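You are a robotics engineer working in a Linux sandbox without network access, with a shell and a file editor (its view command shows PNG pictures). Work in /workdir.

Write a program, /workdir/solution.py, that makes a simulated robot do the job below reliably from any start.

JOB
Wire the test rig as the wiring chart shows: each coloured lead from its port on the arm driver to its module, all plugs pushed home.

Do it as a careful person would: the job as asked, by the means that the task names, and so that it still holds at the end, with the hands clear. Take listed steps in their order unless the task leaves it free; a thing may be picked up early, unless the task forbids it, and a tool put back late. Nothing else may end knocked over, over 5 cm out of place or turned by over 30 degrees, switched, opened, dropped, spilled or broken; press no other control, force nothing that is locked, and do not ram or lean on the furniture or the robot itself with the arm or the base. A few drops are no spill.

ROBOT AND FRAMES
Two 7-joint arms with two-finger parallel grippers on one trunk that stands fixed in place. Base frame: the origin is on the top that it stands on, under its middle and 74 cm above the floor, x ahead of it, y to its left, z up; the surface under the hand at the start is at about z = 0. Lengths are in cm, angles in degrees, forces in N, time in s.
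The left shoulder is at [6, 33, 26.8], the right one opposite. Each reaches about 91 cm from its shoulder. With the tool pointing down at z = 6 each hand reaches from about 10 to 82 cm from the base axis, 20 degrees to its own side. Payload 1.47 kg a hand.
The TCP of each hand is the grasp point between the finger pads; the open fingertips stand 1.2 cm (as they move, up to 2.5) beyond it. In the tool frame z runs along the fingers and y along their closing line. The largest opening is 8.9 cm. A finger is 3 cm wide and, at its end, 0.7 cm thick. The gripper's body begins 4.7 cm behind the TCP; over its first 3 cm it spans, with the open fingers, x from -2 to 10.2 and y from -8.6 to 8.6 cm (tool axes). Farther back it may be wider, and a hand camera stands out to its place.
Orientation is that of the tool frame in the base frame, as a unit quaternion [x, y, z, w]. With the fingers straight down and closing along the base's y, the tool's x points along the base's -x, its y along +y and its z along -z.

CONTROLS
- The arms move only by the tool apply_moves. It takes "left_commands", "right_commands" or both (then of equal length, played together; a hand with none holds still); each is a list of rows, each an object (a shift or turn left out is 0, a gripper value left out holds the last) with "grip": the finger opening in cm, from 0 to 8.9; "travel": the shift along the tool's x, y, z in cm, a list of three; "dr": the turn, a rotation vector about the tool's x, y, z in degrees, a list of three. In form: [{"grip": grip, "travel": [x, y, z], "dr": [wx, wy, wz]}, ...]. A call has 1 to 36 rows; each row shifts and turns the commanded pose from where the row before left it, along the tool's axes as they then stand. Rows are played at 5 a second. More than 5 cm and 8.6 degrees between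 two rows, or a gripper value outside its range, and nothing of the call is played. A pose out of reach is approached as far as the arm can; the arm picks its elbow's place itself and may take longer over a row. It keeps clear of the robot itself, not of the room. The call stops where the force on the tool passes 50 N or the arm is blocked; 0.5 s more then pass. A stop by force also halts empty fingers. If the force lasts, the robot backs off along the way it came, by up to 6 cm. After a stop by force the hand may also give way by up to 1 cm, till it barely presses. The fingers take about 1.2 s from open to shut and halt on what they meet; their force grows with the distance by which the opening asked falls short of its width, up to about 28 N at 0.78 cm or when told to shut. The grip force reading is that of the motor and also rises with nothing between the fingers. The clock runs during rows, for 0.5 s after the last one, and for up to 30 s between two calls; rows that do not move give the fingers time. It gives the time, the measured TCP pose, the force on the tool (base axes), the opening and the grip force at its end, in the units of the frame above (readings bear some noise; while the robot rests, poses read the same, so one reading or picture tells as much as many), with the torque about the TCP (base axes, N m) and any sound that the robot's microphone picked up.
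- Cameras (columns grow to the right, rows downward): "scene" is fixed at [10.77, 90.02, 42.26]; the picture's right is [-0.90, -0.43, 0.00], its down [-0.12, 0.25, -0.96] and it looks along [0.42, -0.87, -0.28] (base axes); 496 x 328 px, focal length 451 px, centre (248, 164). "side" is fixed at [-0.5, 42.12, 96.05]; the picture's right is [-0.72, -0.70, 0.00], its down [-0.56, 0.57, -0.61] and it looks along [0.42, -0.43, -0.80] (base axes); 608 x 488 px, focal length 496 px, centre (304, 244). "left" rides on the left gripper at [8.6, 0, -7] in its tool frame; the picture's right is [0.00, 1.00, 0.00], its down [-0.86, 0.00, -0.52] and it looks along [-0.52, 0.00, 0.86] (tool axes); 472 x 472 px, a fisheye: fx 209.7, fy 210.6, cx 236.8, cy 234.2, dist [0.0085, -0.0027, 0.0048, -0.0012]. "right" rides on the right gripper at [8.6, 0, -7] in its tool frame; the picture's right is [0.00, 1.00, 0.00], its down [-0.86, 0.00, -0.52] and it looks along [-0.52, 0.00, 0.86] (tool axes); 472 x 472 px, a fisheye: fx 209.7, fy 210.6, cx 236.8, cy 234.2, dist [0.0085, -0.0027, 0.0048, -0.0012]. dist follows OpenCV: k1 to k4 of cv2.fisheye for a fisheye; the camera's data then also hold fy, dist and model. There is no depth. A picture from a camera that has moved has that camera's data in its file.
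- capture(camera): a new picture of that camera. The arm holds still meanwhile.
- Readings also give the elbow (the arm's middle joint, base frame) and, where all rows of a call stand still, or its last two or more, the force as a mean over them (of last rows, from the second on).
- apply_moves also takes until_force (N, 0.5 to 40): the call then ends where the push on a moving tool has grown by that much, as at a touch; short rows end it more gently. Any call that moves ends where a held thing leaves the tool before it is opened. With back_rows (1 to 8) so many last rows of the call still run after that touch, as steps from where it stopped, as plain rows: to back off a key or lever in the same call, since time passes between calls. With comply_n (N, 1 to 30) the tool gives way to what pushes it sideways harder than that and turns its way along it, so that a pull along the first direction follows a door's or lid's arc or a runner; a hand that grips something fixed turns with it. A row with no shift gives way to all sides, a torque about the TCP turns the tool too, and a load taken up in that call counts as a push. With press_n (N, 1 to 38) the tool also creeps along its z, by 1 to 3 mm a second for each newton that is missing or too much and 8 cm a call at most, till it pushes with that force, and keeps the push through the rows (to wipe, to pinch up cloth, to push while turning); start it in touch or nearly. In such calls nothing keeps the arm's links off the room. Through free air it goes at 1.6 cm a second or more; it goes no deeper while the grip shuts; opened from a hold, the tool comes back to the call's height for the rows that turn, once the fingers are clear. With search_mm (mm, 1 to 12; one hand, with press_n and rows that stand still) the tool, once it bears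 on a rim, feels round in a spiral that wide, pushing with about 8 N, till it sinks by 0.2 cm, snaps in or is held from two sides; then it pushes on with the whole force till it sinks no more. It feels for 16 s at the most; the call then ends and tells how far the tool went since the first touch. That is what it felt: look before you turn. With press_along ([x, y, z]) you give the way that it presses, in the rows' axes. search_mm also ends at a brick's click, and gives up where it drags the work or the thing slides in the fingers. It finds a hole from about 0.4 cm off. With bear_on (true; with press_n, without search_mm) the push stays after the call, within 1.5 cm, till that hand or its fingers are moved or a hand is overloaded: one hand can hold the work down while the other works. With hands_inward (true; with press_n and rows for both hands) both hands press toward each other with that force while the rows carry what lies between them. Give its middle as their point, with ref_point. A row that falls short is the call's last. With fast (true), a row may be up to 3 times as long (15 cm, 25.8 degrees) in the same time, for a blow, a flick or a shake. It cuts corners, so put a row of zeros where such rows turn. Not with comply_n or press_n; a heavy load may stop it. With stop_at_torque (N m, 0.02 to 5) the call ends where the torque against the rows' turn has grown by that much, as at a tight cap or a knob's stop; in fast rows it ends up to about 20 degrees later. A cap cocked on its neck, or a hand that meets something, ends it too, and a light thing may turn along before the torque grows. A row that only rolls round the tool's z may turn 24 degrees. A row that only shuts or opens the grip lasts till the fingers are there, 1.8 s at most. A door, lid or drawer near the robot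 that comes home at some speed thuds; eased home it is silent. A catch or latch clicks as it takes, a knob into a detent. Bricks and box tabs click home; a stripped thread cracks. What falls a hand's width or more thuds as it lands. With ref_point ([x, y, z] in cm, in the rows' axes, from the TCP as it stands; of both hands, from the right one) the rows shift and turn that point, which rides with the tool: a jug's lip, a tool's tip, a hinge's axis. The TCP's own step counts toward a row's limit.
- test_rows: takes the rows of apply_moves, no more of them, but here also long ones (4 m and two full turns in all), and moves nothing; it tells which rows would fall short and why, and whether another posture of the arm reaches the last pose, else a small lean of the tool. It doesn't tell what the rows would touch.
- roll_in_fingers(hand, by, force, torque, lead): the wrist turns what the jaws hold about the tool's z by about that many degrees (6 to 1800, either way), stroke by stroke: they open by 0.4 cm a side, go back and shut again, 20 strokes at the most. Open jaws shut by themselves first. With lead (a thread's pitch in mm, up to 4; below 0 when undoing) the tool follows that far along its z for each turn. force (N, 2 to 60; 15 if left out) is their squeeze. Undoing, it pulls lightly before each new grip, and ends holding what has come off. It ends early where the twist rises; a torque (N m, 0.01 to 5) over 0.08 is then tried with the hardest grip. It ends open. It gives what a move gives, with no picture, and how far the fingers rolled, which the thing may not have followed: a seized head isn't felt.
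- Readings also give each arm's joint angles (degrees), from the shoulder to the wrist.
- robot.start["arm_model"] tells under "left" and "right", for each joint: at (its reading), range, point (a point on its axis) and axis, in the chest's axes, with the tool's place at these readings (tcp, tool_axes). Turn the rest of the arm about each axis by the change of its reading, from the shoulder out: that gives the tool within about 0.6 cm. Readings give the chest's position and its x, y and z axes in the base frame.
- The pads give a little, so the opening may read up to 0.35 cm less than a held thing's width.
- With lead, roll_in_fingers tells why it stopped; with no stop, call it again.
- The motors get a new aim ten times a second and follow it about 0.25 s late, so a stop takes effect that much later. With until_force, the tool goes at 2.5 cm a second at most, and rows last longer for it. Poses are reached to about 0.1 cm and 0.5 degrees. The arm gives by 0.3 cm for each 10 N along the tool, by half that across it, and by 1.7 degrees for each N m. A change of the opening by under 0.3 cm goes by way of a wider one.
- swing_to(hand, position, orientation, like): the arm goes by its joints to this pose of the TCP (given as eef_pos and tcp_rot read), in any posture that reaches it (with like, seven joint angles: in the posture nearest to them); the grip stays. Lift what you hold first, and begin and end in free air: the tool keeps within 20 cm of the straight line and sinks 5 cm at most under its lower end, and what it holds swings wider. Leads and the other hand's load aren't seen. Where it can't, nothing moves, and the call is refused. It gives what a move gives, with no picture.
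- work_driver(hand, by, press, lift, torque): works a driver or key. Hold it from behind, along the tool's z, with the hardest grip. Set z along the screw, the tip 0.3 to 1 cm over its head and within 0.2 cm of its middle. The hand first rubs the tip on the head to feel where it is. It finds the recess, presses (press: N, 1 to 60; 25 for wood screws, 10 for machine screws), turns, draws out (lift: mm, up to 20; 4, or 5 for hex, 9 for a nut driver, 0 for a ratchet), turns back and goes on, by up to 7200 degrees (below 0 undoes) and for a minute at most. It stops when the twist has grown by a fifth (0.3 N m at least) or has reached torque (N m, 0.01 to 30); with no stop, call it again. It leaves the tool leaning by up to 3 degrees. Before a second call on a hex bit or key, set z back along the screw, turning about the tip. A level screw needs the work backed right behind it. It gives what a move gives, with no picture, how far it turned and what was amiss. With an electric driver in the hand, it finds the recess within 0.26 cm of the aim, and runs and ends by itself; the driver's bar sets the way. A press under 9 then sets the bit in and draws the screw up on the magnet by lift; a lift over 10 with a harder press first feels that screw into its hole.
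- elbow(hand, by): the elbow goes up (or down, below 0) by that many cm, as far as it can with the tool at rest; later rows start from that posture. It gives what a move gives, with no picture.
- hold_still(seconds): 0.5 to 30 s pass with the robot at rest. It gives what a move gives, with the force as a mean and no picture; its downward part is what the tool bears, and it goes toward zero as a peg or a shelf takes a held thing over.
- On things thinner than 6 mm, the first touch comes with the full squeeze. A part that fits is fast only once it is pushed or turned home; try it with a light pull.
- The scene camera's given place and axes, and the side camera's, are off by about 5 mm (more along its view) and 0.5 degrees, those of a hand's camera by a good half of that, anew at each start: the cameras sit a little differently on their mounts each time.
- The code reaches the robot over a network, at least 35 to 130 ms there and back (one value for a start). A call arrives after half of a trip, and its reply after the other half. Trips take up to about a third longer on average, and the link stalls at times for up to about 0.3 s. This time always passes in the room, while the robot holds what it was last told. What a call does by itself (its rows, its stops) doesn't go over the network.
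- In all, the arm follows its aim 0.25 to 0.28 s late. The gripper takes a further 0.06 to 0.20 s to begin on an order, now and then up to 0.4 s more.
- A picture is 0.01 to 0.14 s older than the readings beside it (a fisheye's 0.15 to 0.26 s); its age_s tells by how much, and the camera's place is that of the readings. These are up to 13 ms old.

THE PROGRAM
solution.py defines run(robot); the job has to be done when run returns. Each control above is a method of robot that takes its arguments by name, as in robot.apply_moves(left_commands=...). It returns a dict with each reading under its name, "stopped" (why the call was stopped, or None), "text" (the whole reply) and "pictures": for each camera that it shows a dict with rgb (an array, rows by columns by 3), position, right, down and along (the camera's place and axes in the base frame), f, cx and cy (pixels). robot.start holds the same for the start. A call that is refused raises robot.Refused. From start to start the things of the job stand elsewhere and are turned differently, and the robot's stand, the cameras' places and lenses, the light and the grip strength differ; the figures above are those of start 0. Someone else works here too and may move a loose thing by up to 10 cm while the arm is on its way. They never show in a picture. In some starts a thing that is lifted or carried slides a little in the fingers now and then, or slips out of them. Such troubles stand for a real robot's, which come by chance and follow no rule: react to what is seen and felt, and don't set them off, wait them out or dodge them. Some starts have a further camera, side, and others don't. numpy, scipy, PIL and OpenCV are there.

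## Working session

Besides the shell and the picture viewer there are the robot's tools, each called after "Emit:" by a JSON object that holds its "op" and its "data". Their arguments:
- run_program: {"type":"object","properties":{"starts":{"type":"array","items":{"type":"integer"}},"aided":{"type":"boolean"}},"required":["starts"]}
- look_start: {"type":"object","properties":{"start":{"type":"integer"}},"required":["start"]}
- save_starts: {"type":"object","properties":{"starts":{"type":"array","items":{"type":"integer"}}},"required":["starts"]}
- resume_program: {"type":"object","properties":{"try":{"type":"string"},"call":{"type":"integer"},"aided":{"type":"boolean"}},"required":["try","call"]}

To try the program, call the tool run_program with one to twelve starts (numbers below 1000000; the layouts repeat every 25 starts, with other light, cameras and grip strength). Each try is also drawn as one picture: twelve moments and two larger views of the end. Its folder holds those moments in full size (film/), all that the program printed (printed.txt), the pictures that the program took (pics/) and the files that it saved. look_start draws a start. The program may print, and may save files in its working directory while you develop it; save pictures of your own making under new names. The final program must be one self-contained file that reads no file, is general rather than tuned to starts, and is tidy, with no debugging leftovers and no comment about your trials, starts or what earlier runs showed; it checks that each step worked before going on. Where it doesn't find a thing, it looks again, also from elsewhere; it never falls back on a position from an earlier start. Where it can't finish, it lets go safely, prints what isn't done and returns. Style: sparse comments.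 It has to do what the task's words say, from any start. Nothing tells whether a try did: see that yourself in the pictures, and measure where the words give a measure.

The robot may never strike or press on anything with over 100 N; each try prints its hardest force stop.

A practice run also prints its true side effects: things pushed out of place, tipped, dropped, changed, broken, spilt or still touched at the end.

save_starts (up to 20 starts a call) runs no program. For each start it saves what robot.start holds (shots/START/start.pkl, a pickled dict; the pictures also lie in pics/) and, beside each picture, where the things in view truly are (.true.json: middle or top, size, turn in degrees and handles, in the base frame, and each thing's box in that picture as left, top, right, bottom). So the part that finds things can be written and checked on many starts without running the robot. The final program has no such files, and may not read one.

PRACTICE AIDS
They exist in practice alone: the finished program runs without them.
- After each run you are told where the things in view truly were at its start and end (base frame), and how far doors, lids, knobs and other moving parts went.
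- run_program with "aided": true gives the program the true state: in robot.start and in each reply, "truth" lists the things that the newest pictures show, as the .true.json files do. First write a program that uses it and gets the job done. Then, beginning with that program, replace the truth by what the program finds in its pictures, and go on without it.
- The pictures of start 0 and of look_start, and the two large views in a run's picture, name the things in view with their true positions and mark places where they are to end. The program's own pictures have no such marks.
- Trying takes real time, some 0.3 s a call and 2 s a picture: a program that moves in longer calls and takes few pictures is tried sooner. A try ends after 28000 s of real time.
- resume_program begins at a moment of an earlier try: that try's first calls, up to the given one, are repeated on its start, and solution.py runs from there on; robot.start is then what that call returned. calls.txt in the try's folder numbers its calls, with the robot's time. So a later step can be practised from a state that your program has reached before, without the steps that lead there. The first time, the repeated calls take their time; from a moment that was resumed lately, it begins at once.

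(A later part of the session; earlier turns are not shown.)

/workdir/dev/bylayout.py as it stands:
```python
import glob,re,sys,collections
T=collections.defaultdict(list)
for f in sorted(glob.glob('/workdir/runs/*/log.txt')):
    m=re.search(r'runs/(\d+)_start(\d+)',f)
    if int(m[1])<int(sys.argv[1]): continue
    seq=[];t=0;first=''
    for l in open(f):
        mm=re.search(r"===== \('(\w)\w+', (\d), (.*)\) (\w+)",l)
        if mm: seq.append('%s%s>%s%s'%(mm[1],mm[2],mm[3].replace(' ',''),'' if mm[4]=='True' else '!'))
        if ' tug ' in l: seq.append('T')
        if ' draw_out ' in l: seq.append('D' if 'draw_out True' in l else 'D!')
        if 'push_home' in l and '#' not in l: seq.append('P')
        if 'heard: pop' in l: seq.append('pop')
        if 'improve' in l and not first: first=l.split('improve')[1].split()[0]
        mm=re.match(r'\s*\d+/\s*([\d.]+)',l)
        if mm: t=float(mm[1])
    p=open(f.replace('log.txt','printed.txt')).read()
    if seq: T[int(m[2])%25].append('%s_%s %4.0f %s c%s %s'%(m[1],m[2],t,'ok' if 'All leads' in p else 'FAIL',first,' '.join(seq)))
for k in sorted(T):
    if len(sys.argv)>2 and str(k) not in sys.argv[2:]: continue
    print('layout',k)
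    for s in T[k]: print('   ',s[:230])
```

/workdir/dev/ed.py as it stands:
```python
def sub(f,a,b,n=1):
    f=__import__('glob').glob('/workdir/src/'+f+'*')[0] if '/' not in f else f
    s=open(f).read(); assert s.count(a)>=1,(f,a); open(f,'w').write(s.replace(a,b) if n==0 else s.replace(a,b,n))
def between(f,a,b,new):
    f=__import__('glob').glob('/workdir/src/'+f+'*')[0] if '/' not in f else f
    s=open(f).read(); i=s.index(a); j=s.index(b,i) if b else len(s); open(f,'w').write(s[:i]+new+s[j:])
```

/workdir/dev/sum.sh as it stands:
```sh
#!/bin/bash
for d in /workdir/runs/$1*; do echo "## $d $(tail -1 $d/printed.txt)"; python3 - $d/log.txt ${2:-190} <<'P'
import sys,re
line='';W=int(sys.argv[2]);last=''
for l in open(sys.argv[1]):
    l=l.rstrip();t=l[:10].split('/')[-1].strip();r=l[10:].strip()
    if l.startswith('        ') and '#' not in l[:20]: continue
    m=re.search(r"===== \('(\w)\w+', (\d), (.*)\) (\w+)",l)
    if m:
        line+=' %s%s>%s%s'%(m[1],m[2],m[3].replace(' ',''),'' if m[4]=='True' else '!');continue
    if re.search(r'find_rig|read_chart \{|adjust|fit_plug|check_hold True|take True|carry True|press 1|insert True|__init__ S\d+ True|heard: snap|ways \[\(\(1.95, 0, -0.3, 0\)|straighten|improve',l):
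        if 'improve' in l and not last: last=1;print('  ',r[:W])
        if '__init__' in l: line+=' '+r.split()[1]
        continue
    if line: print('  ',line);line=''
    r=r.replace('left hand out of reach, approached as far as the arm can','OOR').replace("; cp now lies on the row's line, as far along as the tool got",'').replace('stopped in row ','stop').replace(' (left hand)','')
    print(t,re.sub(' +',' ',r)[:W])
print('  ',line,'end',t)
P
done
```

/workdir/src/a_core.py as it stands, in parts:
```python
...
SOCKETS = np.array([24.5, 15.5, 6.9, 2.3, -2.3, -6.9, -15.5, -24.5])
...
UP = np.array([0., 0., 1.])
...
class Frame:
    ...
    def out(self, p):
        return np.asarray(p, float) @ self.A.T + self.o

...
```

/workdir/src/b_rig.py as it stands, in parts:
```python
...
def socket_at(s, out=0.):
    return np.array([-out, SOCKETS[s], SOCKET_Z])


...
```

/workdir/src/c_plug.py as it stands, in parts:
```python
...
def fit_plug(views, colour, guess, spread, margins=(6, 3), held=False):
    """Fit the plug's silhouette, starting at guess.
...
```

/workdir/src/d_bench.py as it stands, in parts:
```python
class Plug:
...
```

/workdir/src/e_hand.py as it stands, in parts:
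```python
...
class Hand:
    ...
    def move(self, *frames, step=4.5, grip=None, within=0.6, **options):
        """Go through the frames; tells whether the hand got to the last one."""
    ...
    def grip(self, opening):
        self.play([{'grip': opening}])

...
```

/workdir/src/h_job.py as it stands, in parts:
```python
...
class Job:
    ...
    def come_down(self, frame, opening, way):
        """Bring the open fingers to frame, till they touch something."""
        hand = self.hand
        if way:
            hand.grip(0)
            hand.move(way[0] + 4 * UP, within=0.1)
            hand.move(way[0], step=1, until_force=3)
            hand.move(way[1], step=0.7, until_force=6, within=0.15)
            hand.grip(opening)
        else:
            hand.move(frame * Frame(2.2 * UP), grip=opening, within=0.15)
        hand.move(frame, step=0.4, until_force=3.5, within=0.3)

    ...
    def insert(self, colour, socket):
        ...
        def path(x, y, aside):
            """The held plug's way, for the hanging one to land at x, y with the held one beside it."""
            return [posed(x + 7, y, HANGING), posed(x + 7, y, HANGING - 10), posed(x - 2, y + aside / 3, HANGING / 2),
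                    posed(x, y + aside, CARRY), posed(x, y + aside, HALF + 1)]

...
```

```bash
cd /workdir && cp final_v1.py solution.py; python3 dev/bylayout.py 43 | grep -v layout; for s in 761 750 768 757; do echo $s; grep -A4 "__init__" runs/043_start$s/log.txt | tail -4 | cut -c1-150; done; grep -h BEND runs/043*/log.txt
```

```text
    043_750  903 ok c17.1 y0>2 b1>1 b0>5! y1>6 D g1>7! g1>(-19.5,-11) pop D b0>5! b0>5 b1>1! b1>1! T b1>1! b1>1! g0>4 r1>3 r0>0 g1>7 b1>1
    043_753  665 ok c31.5 b0>5 b1>1 y0>2 y1>6 g1>7 g0>4 r1>(-9,-15.5) r0>(-19.5,11)! pop P r0>3 g0>4 r1>0 P
    043_755  536 ok c14.7 y1>6 b1>1 b0>5 y0>2 r0>3 g0>(-15,-15.5) r1>0 g1>4 g0>7
    043_757  787 ok c27.4 y1>6 pop D y0>2! b0>5 b1>1 g1>7 g0>4! pop b1>1 g0>4! g0>4! g0>4! g0>4 r0>3 r1>0 y1>2 y0>6
    043_758  887 ok c30.9 b0>5 y1>6 pop D b1>1! y0>2 r0>3 b1>1 r1>(-19.5,-15.5) g1>4 b0>(-19.5,-7) pop D g0>7! g1>4 g0>7 r1>0 b0>5
    043_761  573 ok c20.6 b0>5 D y1>6! y0>2 g1>7 b1>1 g0>4 r1>3 r0>0 y1>6
    043_762  506 ok c13.8 b0>5 y0>2 y1>6 b1>1 r1>0 g0>4 g1>7 r0>3
    043_763  724 ok c19.5 b1>1 y0>2 b0>5 pop D y1>6! g1>7! g0>(-19.5,-11) g1>4 r1>3 r0>0 g0>7 y0>2 y1>6! y1>6! y1>6
    043_768 1197 ok c30.5 y1>6 y0>2 b0>5 b1>1 g0>4! P g1>4 g0>(-9,7) D! r0>3! T r0>3! D! r0>3! T r0>3! T r1>3! r0>3 g0>7 r1>0 P y1>6! y1>6! pop D! y1>6! P y1>6! y1>6! D! y1>6! P pop y0>2 P P T r1>0! r1>0
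    043_769  627 ok c21.1 b1>1 y1>6 b0>5 y0>2 D g1>7! g1>4 g0>(-9,-11) r1>3 r0>0 g0>7
    043_770  501 ok c12.9 b1>1 y1>6 y0>2 b0>5 g0>4 r0>3 r1>0 g1>7
    043_772  630 ok c29.1 y0>2 y1>6 b1>1! b0>5 r0>3 g0>(-15,29) r1>0 P b1>1 g1>4 g0>7
761
        red   0 (0.05 24.50 4.00 y0 p0.0) q0.89 | 3 (0.04 2.30 4.00 y0 p0.0) q0.86 L=38.1
        yellow6 (0.01 -15.50 4.00 y0 p0.0) q0.90 | 2 (-0.05 6.90 4.00 y0 p0.0) q0.85 L=38.7
        green 7 (0.01 -24.50 4.00 y0 p0.0) q0.93 | 4 (0.07 -2.30 4.00 y0 p0.0) q0.90 L=38.7
        blue  1 (0.11 15.50 4.00 y0 p0.0) q0.91 | 5 (0.07 -6.90 4.00 y0 p0.0) q0.86 L=38.9
750
        red   0 (0.05 24.50 4.00 y0 p0.0) q0.91 | 3 (0.09 2.30 4.00 y0 p0.0) q0.90 L=37.8
        yellow6 (0.03 -15.50 4.00 y0 p0.0) q0.91 | 2 (-0.02 6.90 4.00 y0 p0.0) q0.90 L=38.6
        green 7 (0.05 -24.50 4.00 y0 p0.0) q0.92 | 4 (0.04 -2.30 4.00 y0 p0.0) q0.89 L=38.4
        blue  5 (0.02 -6.90 4.00 y0 p0.0) q0.88 | 1 (-0.01 15.50 4.00 y0 p0.0) q0.86 L=39.1
768
        red   0 (0.06 24.50 4.00 y0 p0.0) q0.92 | 3 (0.07 2.30 4.00 y0 p0.0) q0.87 L=35.7
        yellow2 (-0.04 6.90 4.00 y0 p0.0) q0.85 | 6 (0.01 -15.50 4.00 y0 p0.0) q0.80 L=27.1
        green 4 (0.07 -2.30 4.00 y0 p0.0) q0.89 | 7 (-0.04 -24.50 4.00 y0 p0.0) q0.78 L=38.6
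        blue  1 (0.10 15.50 4.00 y0 p0.0) q0.92 | 5 (0.10 -6.90 4.00 y0 p0.0) q0.88 L=38.7
757
        red   3 (0.07 2.30 4.00 y0 p0.0) q0.87 | 0 (0.01 24.50 4.00 y0 p0.0) q0.78 L=38.5
        yellow2 (0.04 6.90 4.00 y0 p0.0) q0.86 | 6 (0.02 -15.50 4.00 y0 p0.0) q0.86 L=38.6
        green 7 (0.04 -24.50 4.00 y0 p0.0) q0.86 | 4 (0.05 -2.30 4.00 y0 p0.0) q0.85 L=39.3
        blue  5 (-0.05 -6.90 4.00 y0 p0.0) q0.89 | 1 (0.01 15.50 4.00 y0 p0.0) q0.82 L=38.4
 485/390.6 BEND [  20.  -17.  -26.  171.  -34.   11. -154.] [  58.  -33.  -70.  166.  -73.   29. -127.]
 638/542.4 BEND [ 25.   5.   7. 148. -64.  14. -88.] [-47.  31.  81. 145. -87.  41. -77.]
 790/659.7 BEND [  28.   -8.  -38.  163.  -14.    9. -176.] [  66.  -28.  -84.  157.  -67.   24. -139.]
 993/801.1 BEND [  25.  -13.  -42.  167. -101.    2.   82.] [ 53. -31. -71. 169. -99.  21.  73.]
 397/312.1 BEND [  18.  -13.   -2.  169.  -26.   10. -139.] [  81.  -30.  -72.  163.  -73.   32. -106.]
 601/490.5 BEND [  16.  -18.  -21.  173.  -30.   11. -156.] [  55.  -33.  -68.  167.  -72.   29. -127.]
 260/214.2 BEND [   4.  -13.   17.  169.   -9.   10. -150.] [  83.  -32.  -74.  162.  -74.   34. -105.]
 352/255.2 BEND [   4.   -6.   28.  159.  -18.   15. -130.] [ -42.  -24.   86.  157.   44.   20. -174.]
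 567/480.6 BEND [  16.   -7.  -19.  164.  -14.    7. -169.] [  74.  -30.  -85.  157.  -74.   27. -127.]
```

```bash
cd /workdir && for s in 768 758 750 757 763 753; do dev/sum.sh 043_start$s 170 | grep -v "LOAD work/push\|press 0\|push_home True\| ways "; done
```

```text
## /workdir/runs/043_start768 All leads are plugged in as the chart shows.
    S0 y1>6 S1 y0>2
148.5 __init__ S2 False
    S3
177.8 # left ["stop6: FORCE"] (-9.62 7.36 2.83 y-33 p15.1) [ 25. -9. 7. 176. -34. -2. -146.] [-1.1, 0.1, 1.5] 2.36
    b0>5 S4 b1>1 S5
   improve 30.5 (3.1) y0>2 g1>4 g0>7 r0>3 r1>0
    g0>4! S6
    g1>4 S7 g0>(-9,7) S8
411.5 draw_out False hand (-12.74 -20.10 17.12 y38 p9.2) [ 54 12 19 113 -14 60 -62] w=8.87
    r0>3! S9
445.3 grip -> 0.36 at (-6.42 -13.70 6.32 y-81 p0.0)
447.5 # left ["stop2: FORCE"] (-6.75 -13.97 7.22 y-76 p-0.1) [ -12. 49. 78. 123. -58. 61. -158.] [4.2, -0.1, -0.4] 0.36
451.7 tug None hand (-6.93 -14.00 12.66 y-76 p-0.1) [ -17 46 86 122 -52 66 -161] w=1.57
    r0>3! S10
471.3 draw_out False hand (2.01 31.09 15.93 y35 p-29.9) [ -6 3 -10 125 10 81 -165] w=8.87
    r0>3! S11
500.8 grip -> 0.28 at (-7.34 -10.63 8.19 y-76 p-0.1)
511.2 tug None hand (-19.26 -16.56 14.78 y-76 p0.2) [ -10 40 93 127 -46 64 -148] w=1.51
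    r0>3! S12
548.1 # left ["stop4: FORCE"] (-7.23 -16.94 2.53 y-55 p-0.1) [ 36. 26. 24. 123. -18. 35. -162.] [-0.3, -0.8, 0.7] 1.48
550.5 grip -> 0.35 at (-7.29 -16.93 2.62 y-55 p0.1)
557.9 tug None hand (-13.28 -21.10 8.98 y0 p-0.2) [ 50 18 20 119 -8 44 -105] w=1.45
    r1>3! S13 r0>3 S14 g0>7 S15
711.3 grip -> 1.68 at (-15.34 -16.63 3.22 y-100 p0.0)
    r1>0 S16
776.2 grip -> 1.67 at (-2.36 -24.02 6.16 y-9 p-0.1)
790.3 # left ["stop1: FORCE"] (-2.51 -14.86 6.35 y-11 p-0.1) [ 38. 20. 17. 121. -9. 40. -130.] [-1.0, 2.1, 2.0] 1.58
790.3 carry False hand (-2.51 -14.86 6.35 y-11 p-0.1) [ 38 20 17 121 -9 40 -130] w=1.58 plug (-0.11 -15.33 4.11 y-11 p-0.4)
791.4 # left ["stop1: FORCE"] (-2.53 -14.87 6.33 y-11 p0.1) [ 38. 20. 17. 121. -9. 39. -129.] [0.5, -0.5, 0.8] 1.58
792.3 # left ["stop2: FORCE"] (-2.52 -14.88 6.34 y-11 p0.0) [ 38. 21. 17. 121. -9. 40. -129.] [1.1, -0.5, 0.5] 1.58
    y1>6! S17
822.8 # left ["stop1: FORCE"] (-2.37 -14.89 6.29 y-11 p-0.0) [ 39. 21. 16. 120. -9. 40. -130.] [-2.0, 3.0, 1.9] 1.6
822.8 carry False hand (-2.37 -14.89 6.29 y-11 p-0.0) [ 39 21 16 120 -9 40 -130] w=1.60 plug (-0.13 -15.31 4.10 y-11 p-1.5)
823.9 # left ["stop1: FORCE"] (-2.38 -14.90 6.29 y-11 p-0.0) [ 39. 21. 16. 120. -9. 40. -129.] [-0.5, 3.3, 1.2] 1.6
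825.0 # left ["stop2: FORCE"] (-2.38 -14.86 6.28 y-11 p0.1) [ 39. 21. 16. 121. -9. 40. -130.] [0.3, 2.3, 0.5] 1.6
    y1>6! S18
856.9 # left ['heard: pop'] (-5.04 7.03 6.10 y-0 p-0.2) [ 28. -8. 8. 158. 2. 30. -146.] [-0.2, -0.1, 0.0] 1.58
861.2 # left ["stop3: FORCE"] (-5.29 6.17 14.22 y-0 p0.0) [ 27. -21. 10. 153. 5. 48. -147.] [1.3, 0.0, -2.7] 1.58
862.5 # left ['LOAD draw_out/put_down'] (-6.96 6.18 14.16 y-0 p0.1) [ 28. -24. 11. 155. 6. 49. -145.] [2.6, 2.5, -4.0] 1.58
867.9 # left ["stop19: FORCE"] (-7.01 6.05 3.07 y-0 p-0.2) [ 27. -3. 12. 160. 2. 23. -142.] [0.5, 0.1, 0.7] 1.58
870.6 draw_out False hand (-7.08 6.17 9.20 y-0 p-0.1) [ 29 -16 11 159 5 38 -145] w=2.45
    y1>6! S19
920.3 # left ["stop1: FORCE"] (-1.93 -15.13 6.23 y-7 p-0.4) [ 41. 21. 14. 119. -8. 40. -128.] [-0.4, 2.3, 1.2] 1.6
920.3 carry False hand (-1.93 -15.13 6.23 y-7 p-0.4) [ 41 21 14 119 -8 40 -128] w=1.60 plug (-0.14 -15.35 4.01 y-7 p-1.5)
921.4 # left ["stop1: FORCE"] (-1.94 -15.14 6.22 y-7 p-0.1) [ 41. 21. 14. 120. -8. 40. -127.] [-0.4, 3.0, 0.5] 1.6
922.5 # left ["stop2: FORCE"] (-1.95 -15.12 6.22 y-7 p0.1) [ 41. 21. 14. 120. -8. 40. -127.] [-0.4, 3.7, 2.0] 1.6
    y1>6! S20
954.2 # left ["stop1: FORCE"] (-1.90 -15.12 6.30 y-7 p0.1) [ 41. 21. 14. 120. -8. 40. -127.] [-0.5, -1.4, 0.6] 1.58
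954.2 carry False hand (-1.90 -15.12 6.30 y-7 p0.1) [ 41 21 14 120 -8 40 -127] w=1.58 plug (-0.16 -15.35 4.01 y-7 p-0.6)
955.2 # left ["stop1: FORCE"] (-1.92 -15.12 6.28 y-7 p0.6) [ 41. 21. 14. 120. -9. 39. -127.] [-0.7, -0.9, -0.8] 1.58
956.3 # left ["stop2: FORCE"] (-1.93 -15.13 6.28 y-7 p0.6) [ 41. 21. 14. 120. -9. 39. -127.] [-0.3, -0.5, 0.6] 1.58
    y1>6! S21
996.4 # left ["stop2: FORCE", 'LOAD free/draw_out'] (-9.97 6.03 9.94 y7 p0.0) [ 32. -23. 13. 162. 7. 40. -135.] [3.2, 3.2, -2.3] 1.61
997.3 # left ['LOAD draw_out/put_down'] (-9.91 5.99 10.02 y7 p0.1) [ 32. -23. 12. 162. 8. 40. -135.] [3.0, 3.9, -2.1] 1.61
1001. 1 # left ["stop12: FORCE"] (-9.96 5.85 3.12 y7 p0.4) [ 30. -7. 14. 165. 4. 22. -132.] [0.1, 0.3, 0.6] 1.61
1003. 5 draw_out False hand (-10.03 5.79 9.13 y7 p0.5) [ 32 -21 13 163 7 38 -134] w=2.42
    y1>6! __init__
1033. 4 grip -> 1.69 at (-2.58 24.27 6.18 y6 p0.3)
1048. 7 grip -> 0.24 at (-9.67 6.33 8.45 y25 p-0.1)
1049. 5 # left ['LOAD take/come_down'] (-13.03 5.14 7.85 y25 p0.9) [ 35. -22. 16. 166. 9. 36. -112.] [5.7, 8.9, -0.5] 0.24
1050. 3 # left ['heard: pop'] (-13.27 4.36 8.44 y25 p-0.5) [ 37. -23. 15. 165. 10. 37. -113.] [-0.1, -0.5, 0.1] 0.24
    y0>2 __init__
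1129. 8 grip -> 0.31 at (-6.18 18.01 2.98 y40 p0.3)
1136. 2 tug None hand (-10.39 18.01 9.51 y40 p0.0) [ 20 -41 2 175 2 46 -120] w=1.48
    r1>0! __init__ r1>0 __init__ end bl
## /workdir/runs/043_start758 All leads are plugged in as the chart shows.
    S0 b0>5 S1 y1>6 S2
162.8 # left ['heard: pop'] (-4.92 -6.98 6.13 y-2 p0.0) [ 23. 14. 23. 131. -9. 36. -129.] [0.6, -0.1, -0.3] 1.6
209.7 draw_out True hand (-17.14 18.03 8.97 y0 p-0.2) [ 17 -46 7 178 7 48 -163] w=2.39
   improve 30.9 (2.3) b1>1 g1>(-19.5,-15.5) r1>0 g0>4 g1>7 b0>5
    b1>1! S3 y0>2 S4 r0>3 S5 b1>1 S6 r1>(-19.5,-15.5) S7
    g1>4 S8 b0>(-19.5,-7)
549.4 __init__ S9 False
    S10
576.0 # left ['heard: pop'] (-4.83 -2.46 6.22 y-0 p0.3) [ 19. 9. 23. 138. -6. 34. -133.] [0.5, -0.3, -0.4] 1.62
622.5 draw_out True hand (-11.98 21.00 9.12 y-0 p0.1) [ 15 -32 -4 171 -4 41 -166] w=2.41
    g0>7! S11
    g1>4 S12
    g0>7 S13
801.1 BEND [ 25. -13. -42. 167. -101. 2. 82.] [ 53. -31. -71. 169. -99. 21. 73.]
    r1>0 S14 b0>5 S15 end bl
## /workdir/runs/043_start750 All leads are plugged in as the chart shows.
    S0 y0>2 S1 b1>1 S2
152.5 # left ["stop2: FORCE"] (-10.54 7.21 4.11 y-23 p0.1) [ 59. -5. -24. 160. -6. 25. -163.] [-0.1, 0.4, -0.2] 2.37
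154.5 take False hand (-10.51 7.28 10.08 y-23 p0.3) [ 56 -18 -22 157 -10 40 -159] w=2.37
    b0>5! S3 y1>6 S4
272.9 # left ["stop2: FORCE"] (-16.87 9.00 3.33 y-0 p0.3) [ 36. -15. 6. 172. 4. 23. -142.] [-0.4, 1.0, 3.0] 1.56
275.5 draw_out True hand (-16.95 8.94 9.25 y-0 p0.3) [ 36 -30 6 169 4 41 -142] w=2.41
   improve 17.1 (3.5) g1>(-19.5,-11) b0>5 g0>4 r1>3 r0>0 g1>7
    g1>7! S5 g1>(-19.5,-11) S6
352.1 # left ['heard: pop'] (-4.94 15.33 6.21 y1 p0.3) [ 34. -7. -16. 157. -4. 30. -158.] [0.4, 0.4, 0.0] 1.6
397.5 draw_out True hand (-12.05 24.03 8.92 y0 p0.5) [ 27 -36 -28 171 -24 44 -159] w=2.42
    b0>5! S7 b0>5 S8
486.6 grip -> 2.23 at (-15.02 22.13 3.24 y107 p0.0)
489.9 take False hand (-14.96 22.13 9.20 y107 p0.0) [ -8 -45 25 176 23 49 -79] w=2.41
    b1>1! S9
518.7 grip -> 2.23 at (-15.57 23.67 3.26 y105 p0.0)
521.2 take False hand (-15.64 23.58 9.17 y106 p-0.1) [ 11 -46 -7 178 -7 48 -63] w=2.40
    b1>1! S10
553.7 grip -> 0.27 at (-15.82 16.57 3.37 y58 p-0.3)
560.1 tug None hand (-15.63 12.66 9.99 y-2 p0.2) [ 54 -38 -26 170 -22 46 -134] w=1.47
    b1>1! S11
604.1 insert False hand (-4.26 15.59 6.08 y-0 p-7.5) [ 68 -2 -51 149 0 40 -164] w=1.62 plug (-2.65 15.59 3.97 y-0 p0.0)
    b1>1! S12 g0>4 S13 r1>3 S14 r0>0 S15
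    g1>7
834.0 # left ['OOR: row 18 (row 18: joint 6, 7 at its end (1 is at the shoulder); short by 0'] (-10.53 -21.48 16.92 y84 p-8.7) [ 26. 79. 101. 73. 97. -95. -175.] [-0.1, -0.6, 0
835.7 # left ['OOR: row 1'] (-10.56 -21.50 16.92 y84 p-8.7) [ 26. 79. 101. 73. 97. -95. -175.] [-0.4, 0.9, 0.2] 8.88
836.5 # left ['OOR: row 1 (row 1: joint 6, 7 at its end (1 is at the shoulder); short by 0.2'] (-10.59 -21.40 16.93 y84 p-8.8) [ 26. 79. 101. 74. 97. -95. -175.] [0.0, 0.1, -0.
837.4 # left ['OOR: row 1'] (-10.59 -21.41 16.93 y84 p-8.8) [ 26. 79. 101. 74. 97. -95. -175.] [0.4, -0.2, 0.0] 8.88
838.2 # left ['OOR: row 1 (row 1: joint 6, 7 at its end (1 is at the shoulder); short by 0.3'] (-10.72 -21.36 16.93 y83 p-8.8) [ 25. 79. 101. 74. 97. -95. -175.] [0.3, 0.0, 0.1
838.2 move SHORT want (-13.00 -20.00 17.00 y38 p9.0) got (-10.72 -21.36 16.93 y83 p-8.8) [ 25. 79. 101. 74. 97. -95. -175.]
840.1 # left ['OOR: row 1 (row 1: joint 6, 7 at its end (1 is at the shoulder); short by 2.4'] (-10.79 -21.24 18.02 y83 p-8.7) [ 26. 78. 101. 73. 98. -96. -176.] [-0.5, -0.7, -
841.0 # left ['OOR: row 1'] (-10.79 -21.25 18.03 y83 p-8.8) [ 26. 78. 101. 73. 98. -95. -176.] [0.0, -0.6, -0.4] 8.88
841.8 # left ['OOR: row 1 (row 1: joint 6, 7 at its end (1 is at the shoulder); short by 2.0'] (-11.07 -21.19 18.99 y84 p-9.1) [ 25. 76. 100. 74. 100. -95. -175.] [-0.4, -0.8, 
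842.7 # left ['OOR: row 1'] (-10.98 -21.17 18.98 y84 p-9.0) [ 26. 76. 100. 73. 100. -95. -175.] [-0.3, -0.3, 0.4] 8.88
843.5 # left ['OOR: row 1 (row 1: joint 6, 7 at its end (1 is at the shoulder); short by 1.8'] (-11.12 -21.14 19.80 y84 p-9.0) [ 26. 75. 101. 73. 100. -95. -175.] [0.5, 0.2, -0
843.5 move SHORT want (-10.73 -21.36 24.00 y83 p-8.8) got (-11.12 -21.14 19.80 y84 p-9.0) [ 26. 75. 101. 73. 100. -95. -175.]
    S16
    b1>1 S17 end bl
## /workdir/runs/043_start757 All leads are plugged in as the chart shows.
    S0 y1>6 S1
105.8 # left ['heard: pop'] (-4.94 -15.40 6.11 y-0 p0.2) [ 42. 22. 3. 118. -2. 40. -134.] [-0.1, 0.0, -0.4] 1.59
151.2 draw_out True hand (-17.02 0.04 8.96 y0 p0.2) [ 43 -14 -2 158 -1 36 -138] w=2.38
   improve 27.4 (4.5) g0>4 r0>3 r1>0 y0>6 y1>2
    y0>2! S2 b0>5 S3 b1>1 S4 g1>7 S5
334.9 # left ["stop3: FORCE"] (-15.06 9.53 4.10 y68 p0.1) [ 2. -11. 24. 165. 11. 26. -96.] [-0.3, -0.1, 1.7] 2.4
336.8 take False hand (-15.05 9.51 10.08 y68 p0.3) [ 5 -26 21 163 13 41 -98] w=2.38
    g0>4!
339.6 # left ['heard: pop'] (1.83 31.15 15.77 y35 p-30.4) [ -8. 23. -11. 98. 12. 89. -168.] [0.4, -0.2, -0.2] 8.9
    S6 b1>1 S7
430.2 # left ["stop2: FORCE"] (-5.75 -11.12 2.98 y10 p0.1) [ 58. 22. -15. 126. 10. 33. -135.] [0.3, 1.3, 0.8] 1.6
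    g0>4! S8
466.7 # left ["stop2: FORCE"] (-8.19 -10.09 3.98 y-10 p-0.1) [ 36. 16. 7. 132. -4. 32. -144.] [0.2, -0.1, -0.2] 2.39
468.6 take False hand (-8.39 -9.96 9.99 y-10 p-0.0) [ 34 8 9 130 -2 42 -145] w=2.39
    g0>4! S9
    g0>4! S10
542.4 BEND [ 25. 5. 7. 148. -64. 14. -88.] [-47. 31. 81. 145. -87. 41. -77.]
    g0>4 S11 r0>3 S12
659.7 BEND [ 28. -8. -38. 163. -14. 9. -176.] [ 66. -28. -84. 157. -67. 24. -139.]
    r1>0 S13 y1>2 S14 y0>6 S15 end bl
## /workdir/runs/043_start763 All leads are plugged in as the chart shows.
    S0 b1>1 S1 y0>2 S2 b0>5 S3
188.4 # left ['heard: pop'] (-4.97 6.87 5.96 y0 p0.2) [ 40. -8. -5. 158. -2. 29. -143.] [-0.5, -0.5, 0.5] 1.59
232.7 # left ["stop2: FORCE"] (-12.00 -0.04 2.91 y-0 p0.1) [ 47. -1. 6. 159. 0. 22. -127.] [-0.1, 0.1, 1.9] 1.59
235.0 draw_out True hand (-11.98 0.07 8.89 y-0 p0.2) [ 47 -14 6 157 2 36 -129] w=2.37
    y1>6! S4
273.4 # left ["stop2: FORCE"] (-10.20 20.26 3.05 y-10 p-14.6) [ 50. -14. -40. 166. -13. 40. -166.] [0.4, 0.7, -0.1] 1.6
   improve 19.5 (4.7) g0>(-19.5,-11) g1>4 r1>3 r0>0 g0>7 y1>6 y0>2
    g1>7! S5
313.0 # left ["stop11: FORCE"] (-17.23 7.67 3.23 y-6 p-0.1) [ 58. -21. -9. 177. -7. 24. -130.] [1.5, 0.0, 0.1] 1.59
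    g0>(-19.5,-11) S6 g1>4 S7 r1>3 S8 r0>0 S9 g0>7 S10 y0>2 S11
623.2 # left ["stop2: FORCE"] (-13.94 -7.04 4.11 y-13 p-0.1) [ 52. 4. 10. 149. -2. 27. -130.] [-0.4, -0.8, 1.5] 2.38
625.2 take False hand (-14.10 -6.80 10.11 y-13 p0.0) [ 52 -6 11 147 2 39 -132] w=2.38
    y1>6! S12
    y1>6! S13 y1>6 S14 end bl
## /workdir/runs/043_start753 All leads are plugged in as the chart shows.
    S0
   improve 31.5 (5.0) g0>4 r1>3 r0>0
    b0>5 S1 b1>1 S2 y0>2 S3 y1>6 S4 g1>7 S5
312.6 # left ["stop8: FORCE"] (-15.44 8.60 3.09 y94 p-0.0) [ 4. -9. 24. 166. 10. 22. -67.] [2.1, 1.6, 0.9] 1.6
    g0>4 S6 r1>(-9,-15.5) S7
426.4 # left ["stop8: FORCE"] (-15.62 -6.39 10.32 y30 p0.5) [ 18. -7. 29. 147. 5. 39. -107.] [2.3, -2.2, -1.0] 1.6
426.4 carry False hand (-15.62 -6.39 10.32 y30 p0.5) [ 18 -7 29 147 5 39 -107] w=1.60 plug (-13.89 -5.40 8.21 y30 p0.6)
430.9 # left ["stop13: FORCE"] (-15.80 -6.57 3.28 y30 p-0.3) [ 18. 6. 28. 148. -6. 26. -99.] [1.9, -0.4, 1.8] 1.6
    r0>(-19.5,11)!
435.2 # left ['heard: pop'] (-12.85 -19.83 16.85 y38 p8.9) [ 24. 12. 37. 115. -19. 58. -71.] [-0.3, 0.2, -0.3] 8.86
    S8
461.5 grip -> 1.67 at (-2.53 -24.30 6.23 y-4 p0.2)
    r0>3 S9 g0>4 S10 r1>0 S11
    S12 end bl
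```

```bash
cd /workdir && cat src/d_bench.py; grep -A4 "__init__" runs/043_start768/log.txt | grep -E "yellow|__init__" | cut -c1-150 | tail -24
```

```text
class Plug:
    def __init__(self, pose, socket=None, quality=1.):
        self.pose, self.socket, self.quality = pose, socket, quality
        self.middle, self.tail = pose.out([[-BODY / 2, 0, 0], [-TAIL, 0, 0]])
        self.top = self.middle[2] + HALF + abs(pose.A[2, 0]) * BODY / 2

    @cached_property
    def balls(self):
        """Centres and radii of balls that fill the plug."""
        body = [(-x, y, 0.5, 0.3) for x in (0.3, 1.1, 1.9, 2.7) for y in (-0.5, 0.5)]
        balls = np.array(body + [(0.65, 0, 0, 0.25), (-3.5, 0, 0, 0.4), (-3.9 if self.socket is None else -4.8, 0, 0, 0.3)])
        return np.c_[self.pose.out(balls[:, :3] * [1, 1, 0]) + np.outer(balls[:, 2], UP), balls[:, 3]]


def span(path):
    return np.linalg.norm(np.diff(path, axis=-2), axis=-1).sum(-1)


def distances(path):
    return np.r_[0, np.cumsum(np.linalg.norm(np.diff(path, axis=0), axis=1))]


def resample(path):
    along = distances(path)
    return np.column_stack([np.interp(np.linspace(0, along[-1], KNOTS), along, x) for x in path.T])


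def crossings(a, b):
    """Indices of the segments of path a and of path b that cross as seen from above."""
    def straddles(p, q):
        d = np.diff(p, axis=0)
        side = np.outer(d[:, 0], q[:, 1]) - np.outer(d[:, 1], q[:, 0]) > (d[:, 0] * p[1:, 1] - d[:, 1] * p[1:, 0])[:, None]
        return side[:, 1:] != side[:, :-1]
    return np.nonzero(straddles(a, b) & straddles(b, a).T)


def seamless(view):
    """The view's colour shares in layers, without the grey seams where two colours blend."""
    layers, square = np.dstack(list(view.colours.values())), np.ones((3, 3), np.uint8)
    near = cv2.dilate(layers, square, iterations=2) > 0.5
    seam = cv2.morphologyEx(layers.sum(2), cv2.MORPH_CLOSE, square) - layers.sum(2)
    return layers + near * (seam * (near.sum(2) > 1) / 2)[..., None]


class Bench:
    """The leads before the rig, carved out of several views.

    plugs[colour] holds a lead's two plugs, and wires[colour] points along its wire from the first to the second.
    """
    RES, LOW, SHAPE = np.array([0.25, 0.25, 0.3]), np.array([-42, -44, 0.2]), (168, 353, 24)

    def __init__(self, views, seated):
        self.views, self.seated = views, seated
        cells = np.indices(self.SHAPE, np.int16).reshape(3, -1).T
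        table = self.where(cells[::self.SHAPE[2]])
        least, count = np.ones(len(cells), np.float32), np.zeros(len(cells), np.int16)
        shares = np.zeros((len(cells), len(HUES)), np.float32)
        for view in views:
            blurred = cv2.GaussianBlur(seamless(view), (5, 5), 0.8)
            seen = view.sample(self.where(cells), np.where(view.clear[..., None], blurred, np.float32(99)))
            total = seen @ np.ones(len(HUES), np.float32)
            cells, least, shares, count, seen, total = (a[total > 0.15] for a in (cells, least, shares, count, seen, total))
            shown = total < 1.5
            least, shares, count = np.minimum(least, total), shares + seen * shown[:, None], count + shown
        cells, least, shares, count = (a[count >= 2] for a in (cells, least, shares, count))
        self.plugs, self.wires = {}, {}
        for colour, share in zip(HUES, shares.T):
            own = (share > 0.33 * shares.sum(1)) & (share > 0.7)
            score = np.zeros(self.SHAPE, np.float32)
            score[tuple(cells.T)] = np.where(own, least * np.minimum(share / count + 0.3, 1), 0.02)
            plugs = self.find_plugs(colour, score > 0.25)
            likely = sum(view.shows(table) & (view.sample(table, view.colours[colour]) < 0.2) for view in views) < 2
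            plugs, wire = self.trace(plugs, score, likely.reshape(*self.SHAPE[:2], 1))
            if wire is not None:
                self.plugs[colour] = plugs + [self.plug_at(colour, w) for w in (wire, wire[::-1])[len(plugs):]]
                self.wires[colour] = wire
        self.sort_crossings()

    @property
    def complete(self):
        return sum(plug.quality > 0 for plugs in self.plugs.values() for plug in plugs) == 2 * len(HUES)

    def where(self, cells):
        return self.LOW + cells * self.RES

    def find_plugs(self, colour, filled):
        cells = np.argwhere(filled)
        points = self.where(cells)
        found = []
        for s in range(len(SOCKETS)):
            home = Frame(socket_at(s))
            expected = self.seated.get(s) == colour
            if (abs(home.into(points) - [-BODY / 2, 0, 0]) < [BODY / 2, HALF, HALF]).all(1).sum() > (100 if expected else 200):
                pose, overlap = fit_plug(self.views, colour, home, (0.5, 0, 0, 0, 0, 0))
                if overlap and np.median(overlap) > (0.5 if expected else 0.72):
                    found.append(Plug(pose, s, np.median(overlap)))
        ball = np.linalg.norm((np.moveaxis(np.indices((5, 5, 3)), 0, -1) - [2, 2, 1]) * self.RES, axis=-1) < 0.62
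        names = ndi.label(ndi.binary_erosion(filled, ball, mask=filled), np.ones((3, 3, 3)))[0][tuple(cells.T)]
        blobs = [points[names == n] for n in range(1, names.max(initial=0) + 1)]
        for blob in sorted(blobs, key=lambda b: abs(np.log(len(b) / 200)) + (abs(b[0, 1]) > RIG_HALF + 3)):
            for _ in range(3):
                for plug in found:
                    blob = blob[~(abs(plug.pose.into(blob) - [-2, 0, 0]) < [2.8, 1.2, 1.6]).all(1)]
                if not 12 < len(blob) < 2000 or sum(p.quality > 0.85 or p.socket is not None for p in found) > 1:
                    break
                apart = np.linalg.norm(blob - blob.mean(0), axis=1)
                part = np.linalg.norm(blob - blob[apart.argmax()], axis=1) < (2.6 if apart.max() > 2.2 else 9)
                plug = self.fit_loose(colour, blob[part], points)
                if plug and all(np.linalg.norm(p.middle - plug.middle) > 1.4 for p in found):
                    found.append(plug)
                blob = blob[~part]
        return sorted(found, key=lambda p: (p.socket is None, abs(p.middle[1]) > RIG_HALF + 5, -p.quality))[:3]

    def fitted(self, colour, guess):
        pose, overlap = fit_plug(self.views, colour, guess, (0.5, 0.5, 0.2, 15, 4, 4))
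        return Plug(pose, None, np.median(overlap) if len(overlap) > 1 and Plug(pose).middle[2] > 0.4 else 0.)

    def plug_at(self, colour, wire):
        """The plug at the start of this wire; where none can be made out, a stand-in of quality 0."""
        x, y, _ = wire[0] - wire[4]
        tail = flat(*wire[0, :2], np.degrees(np.arctan2(y, x)), max(wire[0, 2] - 0.3, HALF))
        fits = [self.fitted(colour, tail * flat(TAIL + shift, 0, 0)) for shift in (0, -2, 2, -4)]
        best = max(fits, key=lambda plug: plug.quality)
        return best if best.quality > 0.66 else Plug(tail * flat(TAIL, 0, 0), None, 0.)

    def fit_loose(self, colour, core, points):
        middle = core.mean(0)
        wire = points[abs(np.linalg.norm(points - middle, axis=1) - 3.8) < 0.8] - middle
        if len(wire) < 5:
            return None
        along = np.linalg.svd((core - middle)[:, :2], full_matrices=False)[2][0]
        yaw = np.degrees(np.arctan2(along[1], along[0])) + 180 * ((wire[:, :2] @ along).mean() > 0)
        best = Plug(Frame(), None, 0.)
        for by in (0, 180, 60, 300, 120, 240):
            guess = flat(*middle[:2], yaw + by, max(HALF, middle[2] - 0.3)) * flat(BODY / 2, 0, 0)
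            best = max(best, self.fitted(colour, guess), key=lambda plug: plug.quality)
            if best.quality > 0.86 or by == 180 and not 0.5 < best.quality < 0.8:
                break
        return best if best.quality > 0.72 else None

    def cell(self, points):
        return tuple(np.clip(((points - self.LOW) / self.RES).round().astype(int), 0, np.array(self.SHAPE) - 1).T)

    def follow(self, toll, starts, goal=None):
        """The cheapest smooth way of the wire's length from one of the starts (x, y, z, heading), and its cost."""
        step = 0.99 * LENGTH / (KNOTS - 1)
        bends = (-0.9, -0.5, -0.25, -0.1, 0, 0.1, 0.25, 0.5, 0.9)
        ahead, rise, bend = np.array([*itertools.product([step], (-0.3, 0, 0.3), bends), (0, -0.6, 0), (0, 0, 0), (0, 0.6, 0)]).T
        effort = np.where(ahead > 0, 5 * rise ** 2 + 50 * bend ** 2, 13)
        states, costs, trail = [np.array(starts)], np.zeros(len(starts)), []
        for left in range(KNOTS - 1)[::-1]:
            x, y, z, heading = states[-1].T[..., None]
            heading = heading + bend
            x, y, z = x + ahead * np.cos(heading), y + ahead * np.sin(heading), np.maximum(z + rise, WIRE)
            new = np.dstack([x, y, z, heading]).reshape(-1, 4)
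            costs = (costs[:, None] + effort).ravel() + toll[self.cell(new[:, :3])] + 0.3 * new[:, 2]
            if goal is not None:
                costs += 100 * np.maximum(np.linalg.norm(new[:, :3] - goal, axis=1) - left * step - 1, 0)
            order = np.argsort(costs)[:8000]
            alike = np.floor(new[order] / [0.4, 0.4, 1.2, 0.25]) @ [1e7, 1e4, 400, 1]
            best = order[np.sort(np.unique(alike, return_index=True)[1])[:1000]]
            states.append(new[best])
            costs = costs[best]
            trail.append(best // len(effort))
        picks = itertools.accumulate(trail[::-1], lambda n, before: before[n], initial=0)
        return np.array([s[n] for s, n in zip(states[::-1], picks)])[::-1], costs[0]

    def trace(self, plugs, score, likely):
        """Those plugs that a wire joins, and points along it from the first one's tail on."""
        near, beside = ndi.maximum_filter1d(score, 5), ndi.maximum_filter(score, (7, 7, 3)) > 0.3
        toll = np.select([near > 0.1, likely, near > 0, beside], [1 / (near + 0.1) ** 2, 14, 30, 40], 100)
        for plug in plugs:
            toll[self.cell(plug.pose.out(np.mgrid[-2.4:0.5:0.15, -1.2:1.2:0.15, -2:1.6:0.15].reshape(3, -1).T))] = 100
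        for count in (2, 1, 0):
            least, best = 2000, None
            for ends in itertools.permutations(plugs, count):
                start = (*ends[0].tail, np.radians(ends[0].pose.yaw + 180)) if ends else self.wire_end(toll, score)
                way, cost = self.follow(toll, [start], ends[1].tail if count == 2 else None)
                if cost < least and span(way[:, :3]) > 8:
                    least, best = cost, (list(ends), self.levelled(way[:, :3], ends, score))
                if least < 500:
                    break
            if best:
                return best
        return [], None

    def wire_end(self, toll, score):
        """Where the colour's longest streak ends, and the heading back along it."""
        before_rig = abs(self.LOW[1] + self.RES[1] * np.arange(self.SHAPE[1])) < RIG_HALF
        ridge = ndi.uniform_filter(score.max(2), 9) * score.max(2) * before_rig
        i, j = np.unravel_index(np.argmax(ridge), ridge.shape)
        way, _ = self.follow(toll, [(*self.where([i, j, score[i, j].argmax()]), a) for a in np.arange(0, 6.3, 0.2)])
        return way[np.argmax(np.cumsum(8 - toll[self.cell(way[:, :3])]))] + [0, 0, 0, np.pi]

    def levelled(self, points, plugs, score):
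        """The points at the height where the colour lies, from tail to tail."""
        levels = self.LOW[2] + self.RES[2] * np.arange(self.SHAPE[2])
        columns = np.max([score[self.cell(points + [x, y, 0])[:2]] for x in (-0.13, 0.13) for y in (-0.13, 0.13)], 0)
        weights = columns ** 4 * (abs(levels - points[:, 2:]) < 1.6)
        sure = weights.max(1) > 0.008
        points[sure, 2] = weights[sure] @ levels / weights[sure].sum(1)
        for k, plug in zip((0, -1), plugs):
            points[k] = plug.tail
        sure[[0, -1]] = True
        points[:, 2] = ndi.median_filter(np.interp(range(KNOTS), np.flatnonzero(sure), points[sure, 2]), 3, mode='nearest')
        return resample(points)

    def sort_crossings(self):
        """Where two wires cross at about one height, the one whose colour shows there lies on top."""
        for pair in itertools.combinations(self.wires, 2):
            wires = [self.wires[c] for c in pair]
            for knots in zip(*crossings(*wires)):
                near = [w[max(k - 1, 0):k + 3] for w, k in zip(wires, knots)]
                if abs(near[0][:, 2].mean() - near[1][:, 2].mean()) < 0.7:
                    lines = [resample(n) for n in near]
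                    shown = [sum(v.sample(line, v.colours[c]).min() for v in self.views if v.shows(line).all())
                             for c, line in zip(pair, lines)]
                    upper, lower = near if shown[0] > shown[1] else near[::-1]
                    lower[:, 2] = max(WIRE, min(lower[:, 2].mean(), upper[:, 2].mean() - 2 * WIRE))
                    upper[:, 2] = np.maximum(upper[:, 2], lower[0, 2] + 2 * WIRE)
 800/631.4 __init__ S14 True
        yellow2 (0.05 6.90 4.00 y0 p0.0) q0.89 | 6 (-0.13 -15.50 4.00 y0 p0.0) q0.86 L=28.5
 880/691.1 __init__ S15 True
        yellow2 (0.03 6.90 4.00 y0 p0.0) q0.90 | 6 (-0.13 -15.50 4.00 y0 p0.0) q0.85 L=28.6
 994/764.9 __init__ S16 True
        yellow2 (0.03 6.90 4.00 y0 p0.0) q0.89 | None (-0.11 -15.42 4.01 y-11 p-0.4) q0.92 L=23.7
1036/809.9 __init__ S17 True
        yellow2 (0.03 6.90 4.00 y0 p0.0) q0.89 | None (-0.14 -15.41 4.00 y-11 p-1.6) q0.92 L=25.7
1065/843.0 __init__ S18 True
        yellow2 (0.05 6.90 4.00 y0 p0.0) q0.89 | None (-0.15 -15.41 3.99 y-12 p-2.5) q0.92 L=24.7
1132/886.1 __init__ S19 True
        yellowNone (-0.17 -15.44 4.00 y-8 p-1.1) q0.93 | None (-4.97 6.45 0.81 y7 p0.5) q0.91 L=24.6
1182/940.6 __init__ S20 True
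        yellowNone (-0.18 -15.45 4.00 y-7 p-0.5) q0.93 | None (-4.98 6.48 0.82 y8 p0.3) q0.92 L=25.8
1215/974.4 __init__ S21 True
        yellowNone (-4.98 6.50 0.80 y8 p0.1) q0.93 | None (-0.19 -15.43 3.99 y-8 p-0.6) q0.92 L=27.3
1290/1018.8 __init__ S22 True
        yellowNone (-0.22 -15.43 4.02 y-7 p-1.7) q0.92 | None (-7.81 7.24 0.81 y25 p-0.1) q0.91 L=25.8
1407/1095.9 __init__ S23 True
        yellow2 (-0.07 6.90 4.00 y0 p0.0) q0.85 | 6 (-0.24 -15.50 4.00 y0 p0.0) q0.79 L=28.3
1458/1151.2 __init__ S24 True
        yellow2 (-0.06 6.90 4.00 y0 p0.0) q0.83 | 6 (-0.01 -15.50 4.00 y0 p0.0) q0.80 L=29.3
1515/1197.1 __init__ S25 True
        yellow2 (-0.04 6.90 4.00 y0 p0.0) q0.85 | 6 (0.01 -15.50 4.00 y0 p0.0) q0.80 L=27.1
```

View /workdir/runs/043_start768/film.png

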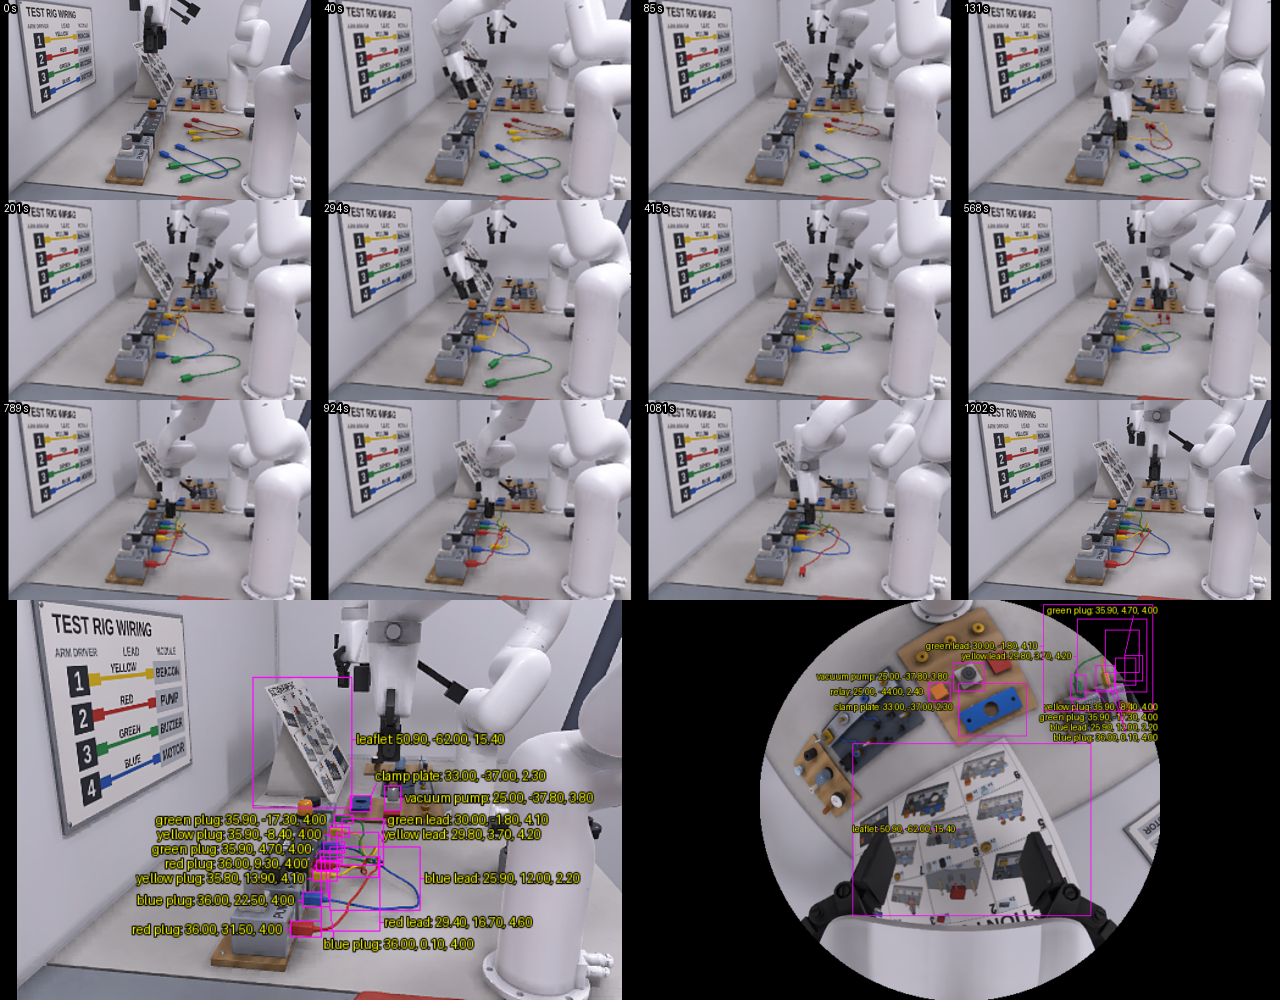

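```bash
cd /workdir && python3 - <<'P'
import sys;sys.path.insert(0,'dev')
from ed import *
sub('d','''        pose, overlap = fit_plug(self.views, colour, guess, (0.5, 0.5, 0.2, 15, 4, 4))
        return Plug(pose, None, np''','''        """The plug near guess; it may be one that its wire holds aslant in a socket."""
        pose, overlap = fit_plug(self.views, colour, guess, (0.5, 0.5, 0.2, 15, 4, 4))
        socket = next((s for s in range(len(SOCKETS)) if (abs(pose.o - socket_at(s)) < [0.8, 0.4, 0.4]).all()), None)
        return Plug(pose, socket, np''')
sub('h','''        if way:
            hand.grip(0)
            hand.move(way[0] + 4 * UP''','''        if way:
            hand.grip(0)
        if way and hand.width < 0.15:
            hand.move(way[0] + 4 * UP''')
P
python3 - <<'P'
import glob,re,numpy as np,collections
first=[];drops=[];steps=[];out=[]
for f in sorted(glob.glob('/workdir/runs/0[34]*/log.txt')):
    if int(f.split('/')[-2][:3]) not in (34,35,39,43): continue
    D=collections.defaultdict(list)
    for l in open(f):
        for m in re.finditer(r'(?:red   |yellow|green |blue  |\| )(\d) \((-?[\d.]+) ',l): D[int(m[1])].append(float(m[2]))
    for s,d in D.items():
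        first.append(d[0]);steps+=list(np.diff(d))
        ref=min(max(d),0.04)
        drops.append(ref-d[-1])
        if ref-d[-1]>0.045: out.append((f.split('/')[-2],s,d))
print(np.percentile(first,[0,1,5,50,95,100]),np.percentile(np.abs(steps),[50,90,99]),len(drops))
print(np.histogram(drops,[-1,0,.02,.04,.06,.08,.1,.12,1]))
for o in out: print(*o)
P
```

```text
[-0.15 -0.02 -0.    0.04  0.1   0.13] [0.01   0.03   0.1858] 380
(array([149, 166,  37,  14,  10,   3,   0,   1]), array([-1.  ,  0.  ,  0.02,  0.04,  0.06,  0.08,  0.1 ,  0.12,  1.  ]))
034_start519 6 [-0.0, -0.02, -0.03, -0.05, -0.06, -0.05, -0.05, -0.06, -0.05, -0.06]
034_start520 6 [0.01, 0.03, 0.04, 0.01, 0.03, -0.01, -0.02, -0.03]
034_start522 2 [0.02, 0.06, 0.03, -0.01, -0.01, -0.01, -0.01, -0.02, -0.01, -0.01]
034_start522 6 [0.01, -0.01, -0.21, -0.2, -0.04, -0.04, -0.05, -0.03, -0.05]
035_start610 6 [0.03, 0.04, 0.03, 0.03, -0.24, -0.25, -0.25, -0.02, -0.01]
039_start487 6 [-0.01, 0.01, 0.01, -0.04, -0.05, -0.06, -0.04, -0.05, -0.08, -0.09, -0.09, -0.14]
039_start605 5 [0.06, 0.1, 0.04, 0.07, -0.02, -0.01, -0.0, 0.01, 0.02, -0.0, 0.01, 0.01, 0.02, 0.01, -0.01]
043_start750 2 [0.07, 0.09, 0.09, 0.07, 0.06, 0.09, -0.0, -0.01, 0.0, 0.02, -0.02, 0.01, -0.0, -0.0, 0.0, -0.0, -0.02]
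043_start750 1 [0.06, 0.06, 0.04, 0.04, 0.07, -0.01]
043_start753 1 [0.06, 0.07, 0.05, 0.06, -0.01, -0.02, 0.01, -0.01, -0.0, -0.01, -0.02]
043_start755 5 [0.03, -0.04, -0.03, -0.03, -0.04, -0.06, -0.04]
043_start757 5 [0.09, 0.07, 0.09, -0.02, -0.02, -0.03, -0.02, -0.03, -0.04, -0.04, -0.03, -0.06, -0.05]
043_start758 2 [0.08, 0.08, 0.06, 0.07, -0.03, -0.02, -0.03, -0.03, -0.02, -0.04, -0.04, -0.03]
043_start761 2 [0.09, 0.07, -0.04, -0.06, -0.06, -0.06, -0.05]
043_start763 2 [0.08, 0.06, -0.02, -0.02, -0.03, -0.03]
043_start768 2 [0.05, 0.07, -0.15, -0.14, -0.14, 0.06, 0.07, 0.06, 0.06, 0.04, 0.07, 0.07, 0.05, 0.03, 0.03, 0.03, 0.05, -0.07, -0.06, -0.04]
043_start768 7 [0.02, -0.13, -0.03, -0.02, -0.04, -0.04, -0.04, -0.04, -0.04, -0.06, -0.04]
043_start769 6 [-0.02, 0.01, 0.0, 0.0, -0.0, -0.01, -0.06, -0.04, -0.05]
```

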